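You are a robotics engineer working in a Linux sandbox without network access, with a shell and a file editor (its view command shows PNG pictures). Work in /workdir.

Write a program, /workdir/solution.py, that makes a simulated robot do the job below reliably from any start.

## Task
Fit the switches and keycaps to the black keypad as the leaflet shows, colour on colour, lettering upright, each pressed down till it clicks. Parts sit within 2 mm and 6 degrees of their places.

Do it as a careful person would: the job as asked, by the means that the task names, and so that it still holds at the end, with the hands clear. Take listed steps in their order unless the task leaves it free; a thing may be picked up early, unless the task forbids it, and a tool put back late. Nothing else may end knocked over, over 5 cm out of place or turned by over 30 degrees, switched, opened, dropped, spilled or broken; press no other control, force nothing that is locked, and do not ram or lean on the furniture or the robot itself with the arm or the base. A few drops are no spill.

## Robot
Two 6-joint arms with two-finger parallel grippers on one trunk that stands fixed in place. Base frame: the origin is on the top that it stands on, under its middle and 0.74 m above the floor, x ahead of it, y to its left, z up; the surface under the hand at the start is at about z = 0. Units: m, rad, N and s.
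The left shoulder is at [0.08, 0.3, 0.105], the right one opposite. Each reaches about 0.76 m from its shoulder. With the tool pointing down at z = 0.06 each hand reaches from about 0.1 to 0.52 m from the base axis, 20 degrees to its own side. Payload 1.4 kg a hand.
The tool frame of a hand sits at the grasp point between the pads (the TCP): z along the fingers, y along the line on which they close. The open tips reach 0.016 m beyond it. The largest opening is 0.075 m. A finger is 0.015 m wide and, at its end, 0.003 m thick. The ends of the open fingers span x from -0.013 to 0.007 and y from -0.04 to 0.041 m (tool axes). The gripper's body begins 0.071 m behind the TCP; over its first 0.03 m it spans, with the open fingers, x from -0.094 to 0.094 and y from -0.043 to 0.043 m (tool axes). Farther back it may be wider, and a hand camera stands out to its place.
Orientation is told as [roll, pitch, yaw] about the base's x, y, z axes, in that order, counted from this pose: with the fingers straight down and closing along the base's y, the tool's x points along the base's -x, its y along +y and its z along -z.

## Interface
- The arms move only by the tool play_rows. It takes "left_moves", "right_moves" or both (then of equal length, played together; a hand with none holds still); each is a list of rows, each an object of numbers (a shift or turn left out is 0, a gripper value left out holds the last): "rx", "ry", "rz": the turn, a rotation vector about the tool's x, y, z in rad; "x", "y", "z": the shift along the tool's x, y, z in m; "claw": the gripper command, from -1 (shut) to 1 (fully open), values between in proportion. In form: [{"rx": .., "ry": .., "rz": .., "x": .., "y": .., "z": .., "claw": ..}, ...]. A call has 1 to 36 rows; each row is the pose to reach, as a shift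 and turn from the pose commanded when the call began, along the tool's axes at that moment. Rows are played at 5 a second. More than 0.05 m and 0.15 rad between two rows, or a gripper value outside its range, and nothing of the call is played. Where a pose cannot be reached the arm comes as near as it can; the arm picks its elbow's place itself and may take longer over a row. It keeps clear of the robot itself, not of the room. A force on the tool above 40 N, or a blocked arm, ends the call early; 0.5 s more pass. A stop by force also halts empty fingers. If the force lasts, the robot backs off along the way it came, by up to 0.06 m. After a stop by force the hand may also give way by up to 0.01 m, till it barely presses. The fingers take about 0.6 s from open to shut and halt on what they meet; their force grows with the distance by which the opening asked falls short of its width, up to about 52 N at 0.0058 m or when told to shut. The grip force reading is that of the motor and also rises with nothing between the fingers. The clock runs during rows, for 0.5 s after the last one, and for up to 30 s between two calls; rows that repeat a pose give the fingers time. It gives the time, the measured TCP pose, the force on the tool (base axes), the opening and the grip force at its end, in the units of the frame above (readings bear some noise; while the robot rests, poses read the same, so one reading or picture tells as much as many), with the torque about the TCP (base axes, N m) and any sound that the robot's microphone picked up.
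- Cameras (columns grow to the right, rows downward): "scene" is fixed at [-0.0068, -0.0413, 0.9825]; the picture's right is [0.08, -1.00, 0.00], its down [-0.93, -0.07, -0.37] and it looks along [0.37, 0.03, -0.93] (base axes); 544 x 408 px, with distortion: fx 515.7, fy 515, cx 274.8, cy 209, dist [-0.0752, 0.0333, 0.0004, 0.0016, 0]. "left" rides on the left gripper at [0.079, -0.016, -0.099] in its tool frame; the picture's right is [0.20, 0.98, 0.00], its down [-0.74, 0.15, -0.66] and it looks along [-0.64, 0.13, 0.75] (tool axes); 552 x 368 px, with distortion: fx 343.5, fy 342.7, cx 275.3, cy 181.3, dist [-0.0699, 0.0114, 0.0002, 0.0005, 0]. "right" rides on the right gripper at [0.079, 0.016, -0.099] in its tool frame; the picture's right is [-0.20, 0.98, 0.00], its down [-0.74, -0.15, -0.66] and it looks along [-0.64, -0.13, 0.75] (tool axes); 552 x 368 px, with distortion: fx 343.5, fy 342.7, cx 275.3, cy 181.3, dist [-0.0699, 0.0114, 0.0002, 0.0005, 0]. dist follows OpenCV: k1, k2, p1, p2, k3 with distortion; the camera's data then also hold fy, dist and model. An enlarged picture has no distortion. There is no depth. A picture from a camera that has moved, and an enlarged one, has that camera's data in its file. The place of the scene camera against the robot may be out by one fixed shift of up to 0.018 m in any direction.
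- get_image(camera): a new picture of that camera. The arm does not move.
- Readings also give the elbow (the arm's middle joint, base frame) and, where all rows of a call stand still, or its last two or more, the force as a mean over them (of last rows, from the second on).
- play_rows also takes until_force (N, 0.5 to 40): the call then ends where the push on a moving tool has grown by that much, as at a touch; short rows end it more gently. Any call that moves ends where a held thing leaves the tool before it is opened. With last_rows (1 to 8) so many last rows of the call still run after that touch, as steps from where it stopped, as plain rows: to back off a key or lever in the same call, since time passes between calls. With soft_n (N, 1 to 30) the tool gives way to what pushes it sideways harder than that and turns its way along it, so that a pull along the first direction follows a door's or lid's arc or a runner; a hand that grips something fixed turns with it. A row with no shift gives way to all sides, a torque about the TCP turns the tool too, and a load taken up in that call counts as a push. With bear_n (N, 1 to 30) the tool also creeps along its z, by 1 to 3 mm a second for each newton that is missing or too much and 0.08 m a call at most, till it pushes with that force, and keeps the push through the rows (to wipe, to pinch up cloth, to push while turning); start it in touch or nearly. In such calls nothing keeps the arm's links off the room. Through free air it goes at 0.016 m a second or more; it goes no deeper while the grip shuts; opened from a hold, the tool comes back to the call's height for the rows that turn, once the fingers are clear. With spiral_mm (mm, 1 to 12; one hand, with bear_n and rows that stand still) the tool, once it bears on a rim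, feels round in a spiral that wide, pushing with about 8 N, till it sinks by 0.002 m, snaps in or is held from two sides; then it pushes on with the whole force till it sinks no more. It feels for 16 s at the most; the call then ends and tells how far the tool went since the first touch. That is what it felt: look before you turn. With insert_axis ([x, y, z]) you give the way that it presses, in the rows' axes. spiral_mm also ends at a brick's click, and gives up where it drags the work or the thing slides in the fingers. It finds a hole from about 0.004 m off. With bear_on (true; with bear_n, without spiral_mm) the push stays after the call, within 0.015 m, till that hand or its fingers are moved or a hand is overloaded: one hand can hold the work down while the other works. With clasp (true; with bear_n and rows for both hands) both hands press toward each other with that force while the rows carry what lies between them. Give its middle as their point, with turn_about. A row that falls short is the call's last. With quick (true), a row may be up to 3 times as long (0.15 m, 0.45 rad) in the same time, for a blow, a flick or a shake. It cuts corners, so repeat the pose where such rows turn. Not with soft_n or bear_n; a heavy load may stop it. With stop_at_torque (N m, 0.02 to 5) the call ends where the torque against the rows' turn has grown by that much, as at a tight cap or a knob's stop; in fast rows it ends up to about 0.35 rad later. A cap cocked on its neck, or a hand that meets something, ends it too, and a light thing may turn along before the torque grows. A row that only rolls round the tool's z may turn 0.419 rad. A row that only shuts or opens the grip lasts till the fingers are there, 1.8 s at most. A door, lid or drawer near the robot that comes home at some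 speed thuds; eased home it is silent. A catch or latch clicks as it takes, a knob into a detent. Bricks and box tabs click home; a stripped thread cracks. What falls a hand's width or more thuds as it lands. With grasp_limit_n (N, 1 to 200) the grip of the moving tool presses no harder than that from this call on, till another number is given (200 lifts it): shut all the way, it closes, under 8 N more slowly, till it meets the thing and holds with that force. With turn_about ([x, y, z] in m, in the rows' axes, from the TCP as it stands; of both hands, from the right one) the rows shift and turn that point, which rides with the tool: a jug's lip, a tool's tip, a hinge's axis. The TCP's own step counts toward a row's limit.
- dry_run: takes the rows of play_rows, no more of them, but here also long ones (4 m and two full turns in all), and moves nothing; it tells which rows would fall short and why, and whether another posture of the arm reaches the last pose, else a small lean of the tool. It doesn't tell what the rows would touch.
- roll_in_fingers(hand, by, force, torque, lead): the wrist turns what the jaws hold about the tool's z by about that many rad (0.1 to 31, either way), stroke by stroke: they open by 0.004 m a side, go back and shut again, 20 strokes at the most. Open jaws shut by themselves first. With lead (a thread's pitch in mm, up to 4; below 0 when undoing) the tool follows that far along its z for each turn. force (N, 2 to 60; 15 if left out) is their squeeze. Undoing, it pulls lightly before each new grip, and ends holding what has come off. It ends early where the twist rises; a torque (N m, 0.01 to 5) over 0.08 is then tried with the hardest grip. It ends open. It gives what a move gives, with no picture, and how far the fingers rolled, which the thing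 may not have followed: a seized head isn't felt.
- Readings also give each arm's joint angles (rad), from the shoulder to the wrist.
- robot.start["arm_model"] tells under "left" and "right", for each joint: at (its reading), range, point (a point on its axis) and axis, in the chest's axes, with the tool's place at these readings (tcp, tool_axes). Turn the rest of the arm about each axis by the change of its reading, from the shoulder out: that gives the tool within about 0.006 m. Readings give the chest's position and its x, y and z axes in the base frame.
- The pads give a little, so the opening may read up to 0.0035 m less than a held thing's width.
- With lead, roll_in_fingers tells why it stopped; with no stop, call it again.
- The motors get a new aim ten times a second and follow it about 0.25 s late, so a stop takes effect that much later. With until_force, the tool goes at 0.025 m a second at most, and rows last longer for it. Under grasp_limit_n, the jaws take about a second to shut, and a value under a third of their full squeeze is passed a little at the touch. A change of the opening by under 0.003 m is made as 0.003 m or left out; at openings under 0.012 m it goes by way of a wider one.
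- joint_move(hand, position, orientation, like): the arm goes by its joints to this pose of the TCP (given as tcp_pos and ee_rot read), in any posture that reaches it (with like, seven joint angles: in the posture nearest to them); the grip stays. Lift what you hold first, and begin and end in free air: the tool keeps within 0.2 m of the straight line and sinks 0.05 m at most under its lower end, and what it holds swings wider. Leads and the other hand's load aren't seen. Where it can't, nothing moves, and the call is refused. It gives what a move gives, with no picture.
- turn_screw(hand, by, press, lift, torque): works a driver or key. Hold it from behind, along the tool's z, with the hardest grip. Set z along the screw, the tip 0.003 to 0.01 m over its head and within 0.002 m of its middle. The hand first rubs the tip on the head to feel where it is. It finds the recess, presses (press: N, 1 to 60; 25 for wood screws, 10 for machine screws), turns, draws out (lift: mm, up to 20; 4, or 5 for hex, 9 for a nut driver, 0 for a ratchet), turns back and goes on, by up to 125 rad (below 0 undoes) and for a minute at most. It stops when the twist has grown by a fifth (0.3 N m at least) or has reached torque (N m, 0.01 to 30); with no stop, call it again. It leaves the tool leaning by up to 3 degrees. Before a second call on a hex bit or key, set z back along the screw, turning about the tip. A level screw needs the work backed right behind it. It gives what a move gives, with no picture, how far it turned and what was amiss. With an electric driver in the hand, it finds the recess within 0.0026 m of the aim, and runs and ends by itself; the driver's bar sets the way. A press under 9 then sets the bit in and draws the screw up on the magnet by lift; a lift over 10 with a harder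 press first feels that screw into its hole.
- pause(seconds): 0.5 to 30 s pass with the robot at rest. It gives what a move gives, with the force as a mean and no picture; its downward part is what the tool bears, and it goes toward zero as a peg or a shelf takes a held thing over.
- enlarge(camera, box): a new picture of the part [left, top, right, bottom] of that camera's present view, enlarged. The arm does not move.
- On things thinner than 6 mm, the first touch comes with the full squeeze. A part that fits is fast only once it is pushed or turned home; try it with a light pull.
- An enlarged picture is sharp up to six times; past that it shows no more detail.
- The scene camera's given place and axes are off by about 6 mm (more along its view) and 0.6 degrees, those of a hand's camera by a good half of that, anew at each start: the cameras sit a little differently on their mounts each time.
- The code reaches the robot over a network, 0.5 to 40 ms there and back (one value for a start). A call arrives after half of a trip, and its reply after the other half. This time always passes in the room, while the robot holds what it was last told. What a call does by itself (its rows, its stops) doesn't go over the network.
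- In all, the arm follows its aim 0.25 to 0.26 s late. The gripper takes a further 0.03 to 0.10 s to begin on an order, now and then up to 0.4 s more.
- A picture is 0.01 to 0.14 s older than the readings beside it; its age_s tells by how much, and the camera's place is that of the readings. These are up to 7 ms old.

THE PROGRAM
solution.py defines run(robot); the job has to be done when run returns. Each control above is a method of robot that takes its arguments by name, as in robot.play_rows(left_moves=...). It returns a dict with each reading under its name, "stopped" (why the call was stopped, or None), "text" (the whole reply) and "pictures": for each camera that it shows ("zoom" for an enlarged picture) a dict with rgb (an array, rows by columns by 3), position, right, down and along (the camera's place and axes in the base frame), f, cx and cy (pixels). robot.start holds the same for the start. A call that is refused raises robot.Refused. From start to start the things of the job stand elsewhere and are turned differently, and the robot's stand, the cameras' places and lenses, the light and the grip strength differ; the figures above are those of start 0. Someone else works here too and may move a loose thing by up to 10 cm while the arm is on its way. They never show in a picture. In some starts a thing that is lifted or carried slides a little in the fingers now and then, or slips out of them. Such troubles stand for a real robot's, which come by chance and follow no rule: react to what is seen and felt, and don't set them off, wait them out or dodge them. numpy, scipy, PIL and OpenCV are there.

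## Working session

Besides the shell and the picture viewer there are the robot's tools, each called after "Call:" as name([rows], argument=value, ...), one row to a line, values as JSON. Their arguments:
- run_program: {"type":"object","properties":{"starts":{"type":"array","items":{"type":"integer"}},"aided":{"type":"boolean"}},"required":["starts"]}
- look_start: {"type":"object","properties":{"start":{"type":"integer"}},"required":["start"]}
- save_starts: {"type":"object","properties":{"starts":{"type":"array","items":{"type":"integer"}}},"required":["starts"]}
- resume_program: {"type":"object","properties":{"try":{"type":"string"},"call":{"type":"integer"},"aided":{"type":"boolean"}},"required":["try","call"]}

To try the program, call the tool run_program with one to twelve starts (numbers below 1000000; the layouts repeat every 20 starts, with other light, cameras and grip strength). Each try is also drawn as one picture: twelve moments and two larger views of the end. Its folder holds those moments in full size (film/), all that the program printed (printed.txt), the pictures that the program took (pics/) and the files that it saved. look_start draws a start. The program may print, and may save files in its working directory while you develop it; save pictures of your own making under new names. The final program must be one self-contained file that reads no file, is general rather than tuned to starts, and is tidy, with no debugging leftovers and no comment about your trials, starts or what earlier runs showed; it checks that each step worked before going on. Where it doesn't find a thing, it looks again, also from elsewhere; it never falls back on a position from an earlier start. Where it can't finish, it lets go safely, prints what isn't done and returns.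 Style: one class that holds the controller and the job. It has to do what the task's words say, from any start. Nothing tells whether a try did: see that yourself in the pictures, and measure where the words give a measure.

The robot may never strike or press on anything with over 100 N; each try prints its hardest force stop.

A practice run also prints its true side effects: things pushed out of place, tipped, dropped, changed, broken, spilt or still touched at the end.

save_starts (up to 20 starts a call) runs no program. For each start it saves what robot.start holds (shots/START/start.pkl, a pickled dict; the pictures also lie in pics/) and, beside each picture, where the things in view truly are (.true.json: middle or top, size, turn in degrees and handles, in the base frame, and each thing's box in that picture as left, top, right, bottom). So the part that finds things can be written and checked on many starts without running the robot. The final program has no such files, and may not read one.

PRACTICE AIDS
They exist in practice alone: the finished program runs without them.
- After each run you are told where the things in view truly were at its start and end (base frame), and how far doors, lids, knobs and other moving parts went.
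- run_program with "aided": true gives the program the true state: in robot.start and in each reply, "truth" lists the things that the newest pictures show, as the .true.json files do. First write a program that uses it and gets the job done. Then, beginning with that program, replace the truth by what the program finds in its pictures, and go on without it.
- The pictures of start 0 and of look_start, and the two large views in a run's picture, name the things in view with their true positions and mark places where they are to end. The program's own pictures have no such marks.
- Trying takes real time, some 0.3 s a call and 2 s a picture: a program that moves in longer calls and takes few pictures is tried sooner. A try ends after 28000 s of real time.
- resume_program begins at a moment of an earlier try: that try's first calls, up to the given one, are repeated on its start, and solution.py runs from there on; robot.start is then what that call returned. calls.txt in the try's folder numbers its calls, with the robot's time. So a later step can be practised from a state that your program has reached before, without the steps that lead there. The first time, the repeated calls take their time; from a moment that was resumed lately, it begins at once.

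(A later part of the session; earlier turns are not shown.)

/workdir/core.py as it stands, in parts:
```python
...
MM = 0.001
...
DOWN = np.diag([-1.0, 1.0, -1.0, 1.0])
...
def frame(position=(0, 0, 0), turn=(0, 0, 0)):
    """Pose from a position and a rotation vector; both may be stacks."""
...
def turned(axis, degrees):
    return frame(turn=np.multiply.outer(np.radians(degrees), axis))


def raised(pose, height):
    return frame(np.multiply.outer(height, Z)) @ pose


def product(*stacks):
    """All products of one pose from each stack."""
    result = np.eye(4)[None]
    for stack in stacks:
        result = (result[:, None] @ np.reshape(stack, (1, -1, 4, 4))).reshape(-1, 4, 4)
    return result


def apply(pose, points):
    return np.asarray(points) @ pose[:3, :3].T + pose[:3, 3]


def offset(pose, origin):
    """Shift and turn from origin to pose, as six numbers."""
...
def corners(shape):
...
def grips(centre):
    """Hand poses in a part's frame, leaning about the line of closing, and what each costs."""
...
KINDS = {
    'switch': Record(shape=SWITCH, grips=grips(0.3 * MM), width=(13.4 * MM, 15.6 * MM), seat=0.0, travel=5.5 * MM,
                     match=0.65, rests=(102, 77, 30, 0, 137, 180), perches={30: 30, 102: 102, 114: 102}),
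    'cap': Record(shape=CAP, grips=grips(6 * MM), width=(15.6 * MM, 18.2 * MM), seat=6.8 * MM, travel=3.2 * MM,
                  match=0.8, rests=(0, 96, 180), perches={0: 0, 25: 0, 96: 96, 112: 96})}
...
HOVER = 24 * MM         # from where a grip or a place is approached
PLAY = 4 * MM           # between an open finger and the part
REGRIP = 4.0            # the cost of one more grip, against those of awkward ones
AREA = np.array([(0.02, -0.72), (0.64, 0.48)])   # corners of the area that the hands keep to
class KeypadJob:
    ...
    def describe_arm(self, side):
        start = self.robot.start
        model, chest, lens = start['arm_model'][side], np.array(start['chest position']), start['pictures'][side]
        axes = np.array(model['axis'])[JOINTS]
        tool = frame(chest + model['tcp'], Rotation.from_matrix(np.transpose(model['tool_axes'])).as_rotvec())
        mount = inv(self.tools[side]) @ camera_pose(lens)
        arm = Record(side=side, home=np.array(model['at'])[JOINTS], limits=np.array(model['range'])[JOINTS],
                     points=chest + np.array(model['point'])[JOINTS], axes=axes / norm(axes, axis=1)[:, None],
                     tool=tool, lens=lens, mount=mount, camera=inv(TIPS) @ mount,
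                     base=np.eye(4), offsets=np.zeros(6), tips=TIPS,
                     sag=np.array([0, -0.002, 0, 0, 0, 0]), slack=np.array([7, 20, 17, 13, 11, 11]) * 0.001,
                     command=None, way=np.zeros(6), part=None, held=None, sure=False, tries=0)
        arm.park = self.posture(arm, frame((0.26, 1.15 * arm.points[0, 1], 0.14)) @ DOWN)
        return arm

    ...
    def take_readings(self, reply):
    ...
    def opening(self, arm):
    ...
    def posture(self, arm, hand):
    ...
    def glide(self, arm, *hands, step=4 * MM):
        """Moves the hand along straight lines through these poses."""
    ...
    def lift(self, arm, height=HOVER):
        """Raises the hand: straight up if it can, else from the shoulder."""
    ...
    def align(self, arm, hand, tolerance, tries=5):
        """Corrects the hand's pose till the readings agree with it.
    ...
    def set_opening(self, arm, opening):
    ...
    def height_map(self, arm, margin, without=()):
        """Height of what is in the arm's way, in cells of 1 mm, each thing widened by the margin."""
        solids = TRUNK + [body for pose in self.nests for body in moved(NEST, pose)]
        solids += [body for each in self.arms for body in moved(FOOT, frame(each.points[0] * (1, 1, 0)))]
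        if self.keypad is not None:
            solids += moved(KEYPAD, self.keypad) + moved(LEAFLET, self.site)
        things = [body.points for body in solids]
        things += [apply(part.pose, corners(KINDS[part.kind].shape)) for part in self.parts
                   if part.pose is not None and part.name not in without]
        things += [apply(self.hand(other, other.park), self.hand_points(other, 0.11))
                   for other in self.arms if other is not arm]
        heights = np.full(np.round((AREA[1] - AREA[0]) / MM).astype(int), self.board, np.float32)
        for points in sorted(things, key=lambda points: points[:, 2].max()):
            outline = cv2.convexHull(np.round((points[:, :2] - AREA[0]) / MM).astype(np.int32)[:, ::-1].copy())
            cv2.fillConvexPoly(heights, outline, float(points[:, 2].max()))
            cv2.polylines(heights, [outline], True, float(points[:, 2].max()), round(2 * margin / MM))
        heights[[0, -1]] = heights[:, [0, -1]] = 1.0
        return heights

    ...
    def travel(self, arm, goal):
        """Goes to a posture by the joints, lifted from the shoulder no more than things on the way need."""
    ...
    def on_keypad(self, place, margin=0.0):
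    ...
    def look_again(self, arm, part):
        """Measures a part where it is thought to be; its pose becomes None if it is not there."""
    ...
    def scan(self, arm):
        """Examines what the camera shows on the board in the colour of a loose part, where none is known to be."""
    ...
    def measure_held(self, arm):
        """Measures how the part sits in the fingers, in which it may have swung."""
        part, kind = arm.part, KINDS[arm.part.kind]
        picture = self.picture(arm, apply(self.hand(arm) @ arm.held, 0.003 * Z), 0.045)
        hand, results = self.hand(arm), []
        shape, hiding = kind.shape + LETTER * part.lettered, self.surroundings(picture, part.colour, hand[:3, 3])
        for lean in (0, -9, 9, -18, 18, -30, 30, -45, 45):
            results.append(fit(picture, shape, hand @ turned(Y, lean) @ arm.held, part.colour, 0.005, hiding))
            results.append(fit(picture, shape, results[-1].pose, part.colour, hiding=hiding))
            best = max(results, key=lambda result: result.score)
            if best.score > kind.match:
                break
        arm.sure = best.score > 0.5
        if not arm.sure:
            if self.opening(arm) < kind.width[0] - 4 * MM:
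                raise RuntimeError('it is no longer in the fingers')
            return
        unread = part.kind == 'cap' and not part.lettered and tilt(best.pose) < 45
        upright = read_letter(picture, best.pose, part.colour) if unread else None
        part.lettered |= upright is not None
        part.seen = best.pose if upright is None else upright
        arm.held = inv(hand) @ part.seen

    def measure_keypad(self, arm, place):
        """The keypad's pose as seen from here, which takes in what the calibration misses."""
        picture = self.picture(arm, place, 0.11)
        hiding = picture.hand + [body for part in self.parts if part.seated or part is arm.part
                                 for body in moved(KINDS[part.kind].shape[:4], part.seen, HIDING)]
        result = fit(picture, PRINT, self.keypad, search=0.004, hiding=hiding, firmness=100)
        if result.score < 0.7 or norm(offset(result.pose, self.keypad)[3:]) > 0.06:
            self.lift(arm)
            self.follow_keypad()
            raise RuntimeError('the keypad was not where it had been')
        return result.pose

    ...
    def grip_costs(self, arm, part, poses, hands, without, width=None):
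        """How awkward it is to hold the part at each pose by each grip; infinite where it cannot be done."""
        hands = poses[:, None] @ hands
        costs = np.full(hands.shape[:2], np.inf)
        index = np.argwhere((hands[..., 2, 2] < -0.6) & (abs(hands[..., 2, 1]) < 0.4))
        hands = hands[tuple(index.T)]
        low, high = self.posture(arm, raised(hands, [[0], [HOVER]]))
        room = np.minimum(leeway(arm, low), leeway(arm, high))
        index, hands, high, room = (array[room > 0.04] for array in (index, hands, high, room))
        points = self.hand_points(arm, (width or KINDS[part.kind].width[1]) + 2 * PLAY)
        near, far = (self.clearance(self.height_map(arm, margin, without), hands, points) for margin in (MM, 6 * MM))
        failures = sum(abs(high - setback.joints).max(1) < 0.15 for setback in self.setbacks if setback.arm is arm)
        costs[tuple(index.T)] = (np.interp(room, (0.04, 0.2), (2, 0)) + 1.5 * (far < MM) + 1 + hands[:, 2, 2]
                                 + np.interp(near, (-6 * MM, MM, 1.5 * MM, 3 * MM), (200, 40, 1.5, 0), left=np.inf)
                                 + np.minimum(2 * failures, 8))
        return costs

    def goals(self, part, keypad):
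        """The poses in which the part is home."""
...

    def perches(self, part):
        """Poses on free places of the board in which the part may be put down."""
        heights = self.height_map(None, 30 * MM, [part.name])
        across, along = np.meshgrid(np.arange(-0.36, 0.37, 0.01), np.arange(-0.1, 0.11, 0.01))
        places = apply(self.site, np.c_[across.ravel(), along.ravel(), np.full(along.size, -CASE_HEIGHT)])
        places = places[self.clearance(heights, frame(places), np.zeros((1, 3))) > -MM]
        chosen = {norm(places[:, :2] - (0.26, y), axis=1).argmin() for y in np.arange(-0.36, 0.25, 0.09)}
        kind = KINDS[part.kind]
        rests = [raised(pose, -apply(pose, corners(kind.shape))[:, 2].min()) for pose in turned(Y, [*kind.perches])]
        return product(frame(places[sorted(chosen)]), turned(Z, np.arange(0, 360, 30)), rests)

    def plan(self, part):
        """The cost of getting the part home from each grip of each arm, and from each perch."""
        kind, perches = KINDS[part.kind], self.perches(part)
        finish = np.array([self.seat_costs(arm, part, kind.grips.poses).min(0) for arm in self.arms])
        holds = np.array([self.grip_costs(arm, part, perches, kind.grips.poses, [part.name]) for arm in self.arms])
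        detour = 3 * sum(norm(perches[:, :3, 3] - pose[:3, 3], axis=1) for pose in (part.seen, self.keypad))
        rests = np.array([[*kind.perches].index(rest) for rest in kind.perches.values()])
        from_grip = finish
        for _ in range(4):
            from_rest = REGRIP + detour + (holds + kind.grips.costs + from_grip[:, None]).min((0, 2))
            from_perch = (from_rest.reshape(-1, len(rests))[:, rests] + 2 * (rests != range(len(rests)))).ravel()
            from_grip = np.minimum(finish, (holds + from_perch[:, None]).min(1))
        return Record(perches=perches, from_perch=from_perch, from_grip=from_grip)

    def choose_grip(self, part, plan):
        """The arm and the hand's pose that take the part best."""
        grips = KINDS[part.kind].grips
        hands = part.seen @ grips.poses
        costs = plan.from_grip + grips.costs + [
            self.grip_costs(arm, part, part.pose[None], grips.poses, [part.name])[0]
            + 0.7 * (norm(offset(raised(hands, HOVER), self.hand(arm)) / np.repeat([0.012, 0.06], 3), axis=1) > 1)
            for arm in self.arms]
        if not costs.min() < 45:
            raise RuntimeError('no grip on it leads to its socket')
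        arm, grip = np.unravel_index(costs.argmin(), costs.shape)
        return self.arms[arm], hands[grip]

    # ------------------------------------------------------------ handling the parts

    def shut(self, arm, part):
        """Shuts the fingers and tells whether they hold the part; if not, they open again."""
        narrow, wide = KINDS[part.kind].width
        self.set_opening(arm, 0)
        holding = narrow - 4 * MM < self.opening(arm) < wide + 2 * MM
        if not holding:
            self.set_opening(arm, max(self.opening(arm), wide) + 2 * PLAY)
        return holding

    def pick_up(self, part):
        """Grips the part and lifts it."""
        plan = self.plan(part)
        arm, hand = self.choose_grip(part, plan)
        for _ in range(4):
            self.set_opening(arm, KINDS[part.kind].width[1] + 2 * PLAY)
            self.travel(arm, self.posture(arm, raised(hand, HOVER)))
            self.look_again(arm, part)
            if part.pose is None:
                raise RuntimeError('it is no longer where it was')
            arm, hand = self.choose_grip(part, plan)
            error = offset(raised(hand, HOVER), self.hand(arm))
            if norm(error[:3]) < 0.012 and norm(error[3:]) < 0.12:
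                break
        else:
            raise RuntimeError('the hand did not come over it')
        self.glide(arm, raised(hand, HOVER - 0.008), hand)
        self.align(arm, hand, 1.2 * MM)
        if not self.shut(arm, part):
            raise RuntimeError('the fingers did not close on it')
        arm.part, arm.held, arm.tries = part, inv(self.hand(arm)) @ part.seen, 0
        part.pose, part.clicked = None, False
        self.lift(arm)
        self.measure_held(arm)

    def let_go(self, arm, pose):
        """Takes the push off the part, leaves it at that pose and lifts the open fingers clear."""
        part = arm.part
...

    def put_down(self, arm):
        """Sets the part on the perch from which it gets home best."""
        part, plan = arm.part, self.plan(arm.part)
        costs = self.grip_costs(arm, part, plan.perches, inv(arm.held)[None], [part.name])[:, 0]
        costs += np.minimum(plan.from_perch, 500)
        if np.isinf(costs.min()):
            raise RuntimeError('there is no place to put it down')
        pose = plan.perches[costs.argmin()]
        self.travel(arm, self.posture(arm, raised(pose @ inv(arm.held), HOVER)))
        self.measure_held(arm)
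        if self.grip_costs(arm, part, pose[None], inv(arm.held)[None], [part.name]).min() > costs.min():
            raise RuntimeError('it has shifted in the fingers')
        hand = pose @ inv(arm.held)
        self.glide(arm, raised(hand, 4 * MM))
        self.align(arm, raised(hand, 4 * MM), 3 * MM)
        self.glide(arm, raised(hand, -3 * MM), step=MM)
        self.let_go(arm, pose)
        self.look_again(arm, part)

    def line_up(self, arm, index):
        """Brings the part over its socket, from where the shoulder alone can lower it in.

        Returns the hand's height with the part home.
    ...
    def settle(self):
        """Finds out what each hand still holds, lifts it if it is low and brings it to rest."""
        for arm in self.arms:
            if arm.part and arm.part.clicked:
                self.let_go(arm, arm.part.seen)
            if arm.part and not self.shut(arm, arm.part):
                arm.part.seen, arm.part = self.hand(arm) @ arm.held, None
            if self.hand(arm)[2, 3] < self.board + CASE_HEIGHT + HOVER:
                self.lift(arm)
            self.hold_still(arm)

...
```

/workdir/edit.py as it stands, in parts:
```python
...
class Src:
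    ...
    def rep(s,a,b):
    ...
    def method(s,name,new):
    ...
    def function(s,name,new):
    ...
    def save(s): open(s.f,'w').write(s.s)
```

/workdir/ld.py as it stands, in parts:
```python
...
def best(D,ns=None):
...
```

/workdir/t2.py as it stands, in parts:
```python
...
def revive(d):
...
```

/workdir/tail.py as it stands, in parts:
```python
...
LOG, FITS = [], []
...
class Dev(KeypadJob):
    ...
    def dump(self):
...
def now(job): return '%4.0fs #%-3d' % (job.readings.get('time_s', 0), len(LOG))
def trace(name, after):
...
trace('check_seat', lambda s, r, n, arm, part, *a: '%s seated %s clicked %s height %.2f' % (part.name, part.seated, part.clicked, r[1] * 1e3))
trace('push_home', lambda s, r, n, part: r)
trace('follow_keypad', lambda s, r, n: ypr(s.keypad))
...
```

```bash
cd /workdir && cat > ed3.py <<'E'
exec(open('edit.py').read()); S=Src()
S.rep("width=(13.4 * MM, 15.6 * MM)","width=15.6 * MM"); S.rep("width=(15.6 * MM, 18.2 * MM)","width=18.2 * MM")
S.rep("REGRIP = 4.0 ","THINNEST = 9 * MM       # fingers that shut farther hold no part\nREGRIP = 4.0 ")
S.rep("if self.opening(arm) < kind.width[0] - 4 * MM:","if self.opening(arm) < THINNEST:")
S.rep("(width or KINDS[part.kind].width[1])","(width or KINDS[part.kind].width)")
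S.function('lying','''
def grounded(kind, poses):
    """The poses raised or lowered till the part touches z = 0."""
    return raised(poses, -(poses[:, 2, :3] @ corners(KINDS[kind].shape).T).min(1) - poses[:, 2, 3])


def lying(kind, crooked):
    """Poses in which a part may lie: at rest on a flat top, or crooked in any way."""
    if crooked:
        return grounded(kind, product(turned(Z, np.arange(0, 360, 18)), turned(Y, np.arange(10, 180, 16)),
                                      turned(Z, [0, 22, 45, 68])))
    return grounded(kind, np.vstack([turned(Z, np.arange(0, 360 if rest % 180 else 90, 12)) @ turned(Y, rest)
                                     for rest in KINDS[kind].rests]))
''')
S.rep('''    def perches(self, part):
        """Poses on free places of the board in which the part may be put down."""''','''    def perches(self, part, leans):
        """Poses on free places of the board in which the part may be put down with these leans."""''')
S.rep('''        kind = KINDS[part.kind]
        rests = [raised(pose, -apply(pose, corners(kind.shape))[:, 2].min()) for pose in turned(Y, [*kind.perches])]
        return product(frame(places[sorted(chosen)]), turned(Z, np.arange(0, 360, 30)), rests)
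''','''        return product(frame(places[sorted(chosen)]), turned(Z, np.arange(0, 360, 30)), grounded(part.kind, leans))
''')
S.rep("        kind, perches = KINDS[part.kind], self.perches(part)\n","        kind = KINDS[part.kind]\n        perches = self.perches(part, turned(Y, [*kind.perches]))\n")
S.method('choose_grip','''
    def choose_grip(self, part, plan):
        """The arm, the hand's pose and the width by which the part is taken best."""
        kind = KINDS[part.kind]
        hands, width = part.seen @ kind.grips.poses, kind.width
        costs = plan.from_grip + kind.grips.costs + [
            self.grip_costs(arm, part, part.pose[None], kind.grips.poses, [part.name])[0] for arm in self.arms]
        if not costs.min() < 45:
            hands, costs, width = self.rough_grips(part)
        if not costs.min() < 45:
            raise RuntimeError('the fingers cannot get at it')
        costs += [0.7 * (norm(offset(raised(hands, HOVER), self.hand(arm)) / np.repeat([0.012, 0.06], 3), axis=1) > 1)
                  for arm in self.arms]
        arm, grip = np.unravel_index(costs.argmin(), costs.shape)
        return self.arms[arm], hands[grip], width

    def rough_grips(self, part, width=26 * MM):
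        """Grips from above on a part that lies so that it cannot be taken by its faces, and their costs."""
        points = apply(part.seen, corners(KINDS[part.kind].shape))
        middle, depths = (points.min(0) + points.max(0)) / 2, np.array([4, 2, 0]) * MM
        hands = product(frame(middle), turned(Z, np.arange(0, 360, 15)), turned(Y, [-25, 0, 25]), DOWN,
                        frame(np.outer(depths, Z)))
        costs = np.ptp(points @ hands[:, :3, 1].T, axis=0) / (3 * MM) + np.resize([0, 1, 4], len(hands))
        return hands, costs + [self.grip_costs(arm, part, np.eye(4)[None], hands, [part.name], width)[0]
                               for arm in self.arms], width
''')
S.method('shut','''
    def shut(self, arm, width):
        """Shuts the fingers and tells whether they hold a part of at most that width; if not, they open again."""
        self.set_opening(arm, 0)
        holding = THINNEST < self.opening(arm) < width + 2 * MM
        if not holding:
            self.set_opening(arm, max(self.opening(arm), width) + 2 * PLAY)
        return holding
''')
S.method('pick_up','''
    def pick_up(self, part):
        """Grips the part and lifts it."""
        plan = self.plan(part)
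        arm, hand, width = self.choose_grip(part, plan)
        for _ in range(4):
            self.set_opening(arm, width + 2 * PLAY)
            self.travel(arm, self.posture(arm, raised(hand, HOVER)))
            self.scan(arm)
            self.look_again(arm, part)
            if part.pose is None:
                raise RuntimeError('it is no longer where it was')
            arm, hand, width = self.choose_grip(part, plan)
            error = offset(raised(hand, HOVER), self.hand(arm))
            if norm(error[:3]) < 0.012 and norm(error[3:]) < 0.12 and abs(self.opening(arm) - width - 2 * PLAY) < PLAY:
                break
        else:
            raise RuntimeError('the hand did not come over it')
        self.glide(arm, raised(hand, HOVER - 0.008), hand)
        self.align(arm, hand, 1.2 * MM)
        if not self.shut(arm, width):
            raise RuntimeError('the fingers did not close on it')
        arm.part, arm.held, arm.width, arm.tries = part, inv(self.hand(arm)) @ part.seen, width, 0
        part.pose, part.clicked = None, False
        self.lift(arm)
        self.measure_held(arm)
''')
S.rep("self.set_opening(arm, KINDS[part.kind].width[1] + 2 * PLAY)\n        part.pose, arm.part = pose, None","self.set_opening(arm, arm.width + 2 * PLAY)\n        part.pose, arm.part = pose, None")
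S.rep("not self.shut(arm, arm.part):","not self.shut(arm, arm.width):")
S.rep("part=None, held=None, sure=False, tries=0)","part=None, held=None, width=0.0, sure=False, tries=0)")
S.method('put_down','''
    def put_down(self, arm):
        """Sets the part on the perch from which it gets home best, or else as it hangs."""
        part, plan = arm.part, self.plan(arm.part)
        poses = np.vstack([plan.perches, self.perches(part, (DOWN @ arm.held)[None])])
        costs = self.grip_costs(arm, part, poses, inv(arm.held)[None], [part.name], arm.width)[:, 0]
        costs += np.r_[np.minimum(plan.from_perch, 60), np.full(len(poses) - len(plan.perches), 70)]
        if np.isinf(costs.min()):
            raise RuntimeError('there is no place to put it down')
        pose = poses[costs.argmin()]
        self.travel(arm, self.posture(arm, raised(pose @ inv(arm.held), HOVER)))
        self.scan(arm)
        self.measure_held(arm)
        if self.grip_costs(arm, part, pose[None], inv(arm.held)[None], [part.name], arm.width).min() > costs.min():
            raise RuntimeError('it cannot be put down as planned')
        hand = pose @ inv(arm.held)
        self.glide(arm, raised(hand, 4 * MM))
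        self.align(arm, raised(hand, 4 * MM), 3 * MM)
        self.glide(arm, raised(hand, -3 * MM), step=MM)
        self.let_go(arm, pose)
        self.look_again(arm, part)
''')
S.rep('''for part in self.parts if part.seated or part is arm.part
                                 for body''','''for part in self.parts
                                 if part is arm.part or part.pose is not None and self.on_keypad(part.pose[:3, 3], 0.01)
                                 for body''')
S.save()
S=Src('tail.py')
S.s=S.s.replace("trace('push_home'","trace('has_entered', lambda s, r, n, arm: '%s %s' % (r, ((arm.part.seen - s.goals(arm.part, FITS[-1][5].pose)[0])[:3, 3] * 1e3).round(1)))\ntrace('rough_grips', lambda s, r, n, part: '%.1f' % r[1].min())\ntrace('push_home'")
S.save()
E
python3 ed3.py; grep -n "width\[" core.py; awk 'length>120{print FILENAME": "FNR}' core.py; cat > full.py <<'E'
def run(robot, cls=None):
    import sys
    out, sys.stdout = sys.stdout, open('trace.txt', 'w', buffering=1)
    job = (cls or Dev)(robot); t = time.time()
    try: job.run()
    except Exception as e: traceback.print_exc(file=sys.stdout); print('CRASH', repr(e), file=out)
    finally:
        job.dump(); sys.stdout = out
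        print('real %.0f cpu %.0f' % (time.time() - t, time.process_time()), now(job), 'not done', sum(not p.seated for p in job.parts))
E
cat > t7.py <<'E'
exec(open('t2.py').read().split("if __name__")[0])
D,job=revive('026_start5'); job.setbacks=[]; job.aim=None; job.current=None; job.keypad=job.site
job.tools={}; job.take_readings(job.readings)
for i,p in enumerate(job.parts):
    p.seated=i<5; p.pose=job.goals(p,job.keypad)[0] if p.seated else None
part=job.parts[5]
for P in (frame((-0.05,-0.0003,0.008))@turned(Z,57)@turned(Y,45)@turned(Z,30), frame((-0.052,-0.004,0.0076))@turned(Z,-87)@turned(Y,56)):
  for k in (5,7):
    part=job.parts[k]; part.pose=part.seen=job.keypad@frame((0.02*(k-5),0,0))@P
    t=time.time(); plan=job.plan(part); arm,hand,w=job.choose_grip(part,plan); print(w,(inv(job.keypad)@hand).round(3)[:3].tolist(),time.time()-t)
    arm.held=inv(hand)@part.seen
    poses=job.perches(part,(DOWN@arm.held)[None]); print(job.grip_costs(arm,part,poses,inv(arm.held)[None],[part.name],w).min(), job.grip_costs(arm,part,plan.perches,inv(arm.held)[None],[part.name],w).min())
    part.pose=None
E
python3 t7.py
```

```text
core.py: 389
4095s #0   rough_grips 8.5
4095s #0   choose_grip right at [-0.9  3.  -0.7] lean 18 side -41.9 hand tilt -0 yaw 75
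0.026000000000000002 [[0.971, -0.238, 0.0, -0.048], [-0.238, -0.971, 0.0, 0.002], [0.0, 0.0, -1.0, 0.007]] 1.3557648658752441
1.1102230246251565e-16 132.495347860645
4095s #0   rough_grips 7.7
4095s #0   choose_grip right at [-1.6  2.6 -0.7] lean 29 side -35.8 hand tilt -0 yaw 90
0.026000000000000002 [[1.0, 0.022, 0.0, -0.008], [0.022, -1.0, 0.0, 0.002], [0.0, 0.0, -1.0, 0.007]] 1.1578731536865234
0.0 105.11980995852822
4095s #0   choose_grip right at [-0.5 -0.   9.5] lean 5 side 0.0 hand tilt 51 yaw 2
0.0182 [[0.033, -0.999, -0.041, -0.052], [-0.628, -0.052, 0.776, -0.012], [-0.777, 0.0, -0.629, 0.013]] 1.1766893863677979
0.0 0.003805301908254677
4095s #0   choose_grip right at [-0.5 -0.   9.5] lean 5 side 0.0 hand tilt 51 yaw 2
0.0182 [[0.033, -0.999, -0.041, -0.012], [-0.628, -0.052, 0.776, -0.012], [-0.777, 0.0, -0.629, 0.013]] 1.1565558910369873
0.0 0.003805301908254677
```

```bash
cd /workdir && ls && wc -l core.py tail.py full.py && cat tail.py full.py && cat tr.sh
```

```text
b1.py
b2.py
b3.py
bun.py
c1.py
c10.py
c2.py
c3.py
c4.py
c5.py
c6.py
c7.py
c8.py
c9.py
core.py
core_v1.py
core_v2.py
core_v3.py
core_v4.py
d2.py
dims.py
dryall.pkl
e1.py
e10.py
e11.py
e12.py
e13.py
e14.py
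e2.py
e3.py
e4.py
e5.py
e6.py
e7.py
e8.py
ed1.py
ed2.py
ed3.py
edit.py
fing.py
full.py
grid.py
hue.py
kc2.py
kcal.py
kp.py
kviews.pkl
ld.py
lib0.py
mont.py
pics
reach.py
rect.py
runs
shots
solution.py
start0
t1.py
t2.py
t3.py
t4.py
t5.py
t6.py
t7.py
tail.py
tm.npy
tmpl.py
tr.sh
v
vis0.py
 1321 core.py
   76 tail.py
    9 full.py
 1406 total


# ================= dev only =================
import pickle, time, os, traceback
np.set_printoptions(precision=2, suppress=True, linewidth=170)
LOG, FITS = [], []
def overlay(picture, shape, pose, hiding=None):
    im = np.clip(picture.rgb[..., ::-1], 0, 255).astype(np.uint8).copy()
    pts = contour(picture, shape, pose, picture.hand if hiding is None else hiding)[0]
    for u in project(picture, pose, pts): cv2.circle(im, tuple(int(v) for v in u * 16), 10, (255, 0, 255), -1, shift=4)
    return im
def ypr(T): return np.r_[T[:3, 3] * 1e3, tilt(T), np.degrees(np.arctan2(T[1, 0], T[0, 0])) if tilt(T) < 8 else np.degrees(np.arctan2(T[1, 2], T[0, 2]))]
def mmdeg(e): return np.r_[e[:3] * 1e3, np.degrees(e[3:])]
_fit = fit
def fit(picture, shape, pose, colour=None, *a, **k):
    k.update(zip(('search', 'hiding'), a))
    r = _fit(picture, shape, pose, colour, **k)
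    FITS.append((picture.n, shape, pose, colour, k, r)); return r
PICS, SNAPS = {}, {}
class Dev(KeypadJob):
    def call(self, control, **a):
        r = super().call(control, **a)
        LOG.append(dict(name=control, args=a, reply={k: v for k, v in r.items() if k != 'pictures'}, cmd=[None if x.command is None else x.command.copy() for x in self.arms]))
        extra = [l for l in r['text'].split('\n') if l and not l.startswith(('time_s', 'left_', 'right_', 'chest', 'left joints', 'right joints')) and control != 'enlarge']
        if extra or r.get('stopped'): print('  #%d' % len(LOG), control, r.get('stopped'), extra)
        return r
    def picture(self, arm, point=None, width=None):
        p = super().picture(arm, point, width); p.n = len(LOG); p.side = arm.side; p.q = self.joints(arm)
        PICS[p.n] = Record(**{**vars(p), 'rgb': cv2.imencode('.png', np.clip(p.rgb, 0, 255).astype(np.uint8))[1], 'value': None}); return p
    def attempt(self, step, *a):
        SNAPS[len(LOG)] = pickle.dumps({**self.state(), 'views': []}); print(now(self), '--', step.__name__, *[x.name for x in a])
        return super().attempt(step, *a)
    def dump(self):
        pickle.dump(dict(log=LOG, fits=FITS, pics=PICS, state=self.state(), snaps=SNAPS), open('log.pkl', 'wb'))
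    def state(self): return {k: v for k, v in vars(self).items() if k not in ('robot', 'readings')}
    def report(self):
        for a in self.arms:
            e = np.array([mmdeg(offset(self.hand(a, q) @ s, self.keypad)) for b, q, s in self.views if b is a])
            print(a.side, 'views', len(e), 'rms', np.sqrt((e ** 2).mean(0)), 'off', np.degrees(a.offsets), 'tips', mmdeg(offset(inv(TIPS) @ a.tips, np.eye(4))), 'slack', a.slack * 1e3, 'sag', a.sag * 1e3)
        print('keypad', ypr(self.keypad), list(self.sockets))
        print('nests', [apply(inv(self.keypad), n[:3, 3]).round(4).tolist() for n in self.nests])
        for p in self.parts: print(p.name, None if p.pose is None else ypr(p.pose), p.lettered)
def resume(robot, d, n=None):
    D = pickle.load(open('/workdir/runs/%s/log.pkl' % d, 'rb'))
    job = Dev.__new__(Dev); vars(job).update(D['state'] if n is None else pickle.loads(D['snaps'][n]))
    job.robot, job.readings, job.tools = robot, {}, {}; job.call('pause', seconds=0.5); return job
def now(job): return '%4.0fs #%-3d' % (job.readings.get('time_s', 0), len(LOG))
def trace(name, after):
    plain = getattr(KeypadJob, name)
    def wrapped(self, *a, **k):
        n = len(LOG); r = plain(self, *a, **k); print(now(self), name, after(self, r, len(LOG) - n, *a)); return r
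    setattr(Dev, name, wrapped)
def held(H):
    G = inv(H); return 'at %s lean %.0f side %.1f' % ((H[:3, 3] * 1e3).round(1), np.degrees(np.arctan2(H[0, 2], -H[2, 2])), np.degrees(np.arcsin(H[1, 2])))
def truth(job, part):
    t = [t for t in LOG[-1]['reply'].get('truth', []) if t['name'] == part.name.replace('switch', 'key switch').replace('cap', 'keycap')]
    return 'TRUE %s yaw %s tilt %s' % (t[0]['centre'], t[0]['yaw'], t[0]['tilt']) if t else ''
trace('align', lambda s, r, n, arm, hand, tol: '%d tries, left %s' % (n, mmdeg(offset(hand, s.hand(arm))).round(1)))
trace('note', lambda s, r, n, p, pic, pose: '%s %s gap %.1f %s score %.2f %s' % (p.name, ypr(p.pose).round(1), (p.seen - p.pose)[2, 3] * 1e3, 'F' * p.lettered, max(f[5].score for f in FITS[-9:] if f[0] == pic.n), truth(s, p)))
trace('check_seat', lambda s, r, n, arm, part, *a: '%s seated %s clicked %s height %.2f' % (part.name, part.seated, part.clicked, r[1] * 1e3))
trace('has_entered', lambda s, r, n, arm: '%s %s' % (r, ((arm.part.seen - s.goals(arm.part, FITS[-1][5].pose)[0])[:3, 3] * 1e3).round(1)))
trace('rough_grips', lambda s, r, n, part: '%.1f' % r[1].min())
trace('push_home', lambda s, r, n, part: r)
trace('follow_keypad', lambda s, r, n: ypr(s.keypad))
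trace('line_up', lambda s, r, n, arm, i: 'calls %d' % n)
trace('measure_held', lambda s, r, n, arm: '%s open %.1f score %.2f fits %d %s' % (held(arm.held), s.opening(arm) * 1e3, max(f[5].score for f in FITS[-20:] if f[0] == len(LOG)), sum(f[0] == len(LOG) for f in FITS[-20:]), truth(s, arm.part)))
trace('measure_keypad', lambda s, r, n, arm, place: '%s score %.2f' % (mmdeg(offset(r, s.keypad)).round(1), FITS[-1][5].score))
trace('choose_grip', lambda s, r, n, part, plan: '%s %s hand tilt %.0f yaw %.0f' % (r[0].side, held(inv(r[1]) @ part.seen), np.degrees(np.arcsin(-r[1][2, 0])), np.degrees(np.arctan2(-r[1][1, 0], -r[1][0, 0]))))
def press(self, arm, height, most):
    plain, H = self.play, self.hand(arm); H[2, 3] = height
    def play(a, c):
        r = plain(a, c); print('   push', mmdeg(offset(self.hand(arm), H)).round(1), self.readings[arm.side + '_ft_force'], 'open %.1f' % (self.opening(arm) * 1e3)); return r
    self.play = play
    try: return KeypadJob.press(self, arm, height, most)
    finally: del self.play
Dev.press = press
def run(robot, cls=None):
    import sys
    out, sys.stdout = sys.stdout, open('trace.txt', 'w', buffering=1)
    job = (cls or Dev)(robot); t = time.time()
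    try: job.run()
    except Exception as e: traceback.print_exc(file=sys.stdout); print('CRASH', repr(e), file=out)
    finally:
        job.dump(); sys.stdout = out
        print('real %.0f cpu %.0f' % (time.time() - t, time.process_time()), now(job), 'not done', sum(not p.seated for p in job.parts))
#!/bin/bash
# troubles of runs: tr.sh 026 [starts]
r=$1; shift; for d in $(if [ $# -gt 0 ]; then for s in "$@"; do echo runs/${r}_start$s; done; else ls -d runs/${r}_start*; fi); do echo "== $d"
grep -nE '^trouble|seated False|push_home|follow_keypad|heard: (pop|thud)|Traceback|Error' $d/trace.txt | sed 's/: stopped in row [0-9]* ([a-z]* hand)//; s/; the commanded.*//' | cut -c1-120 | awk '{k=$0; sub(/^[0-9]+:/,"",k); if(k!=p) {if(c>1)print "   x" c; print; c=0}; c++; p=k} END{if(c>1)print "   x" c}' | head -${N:-14}; done
```

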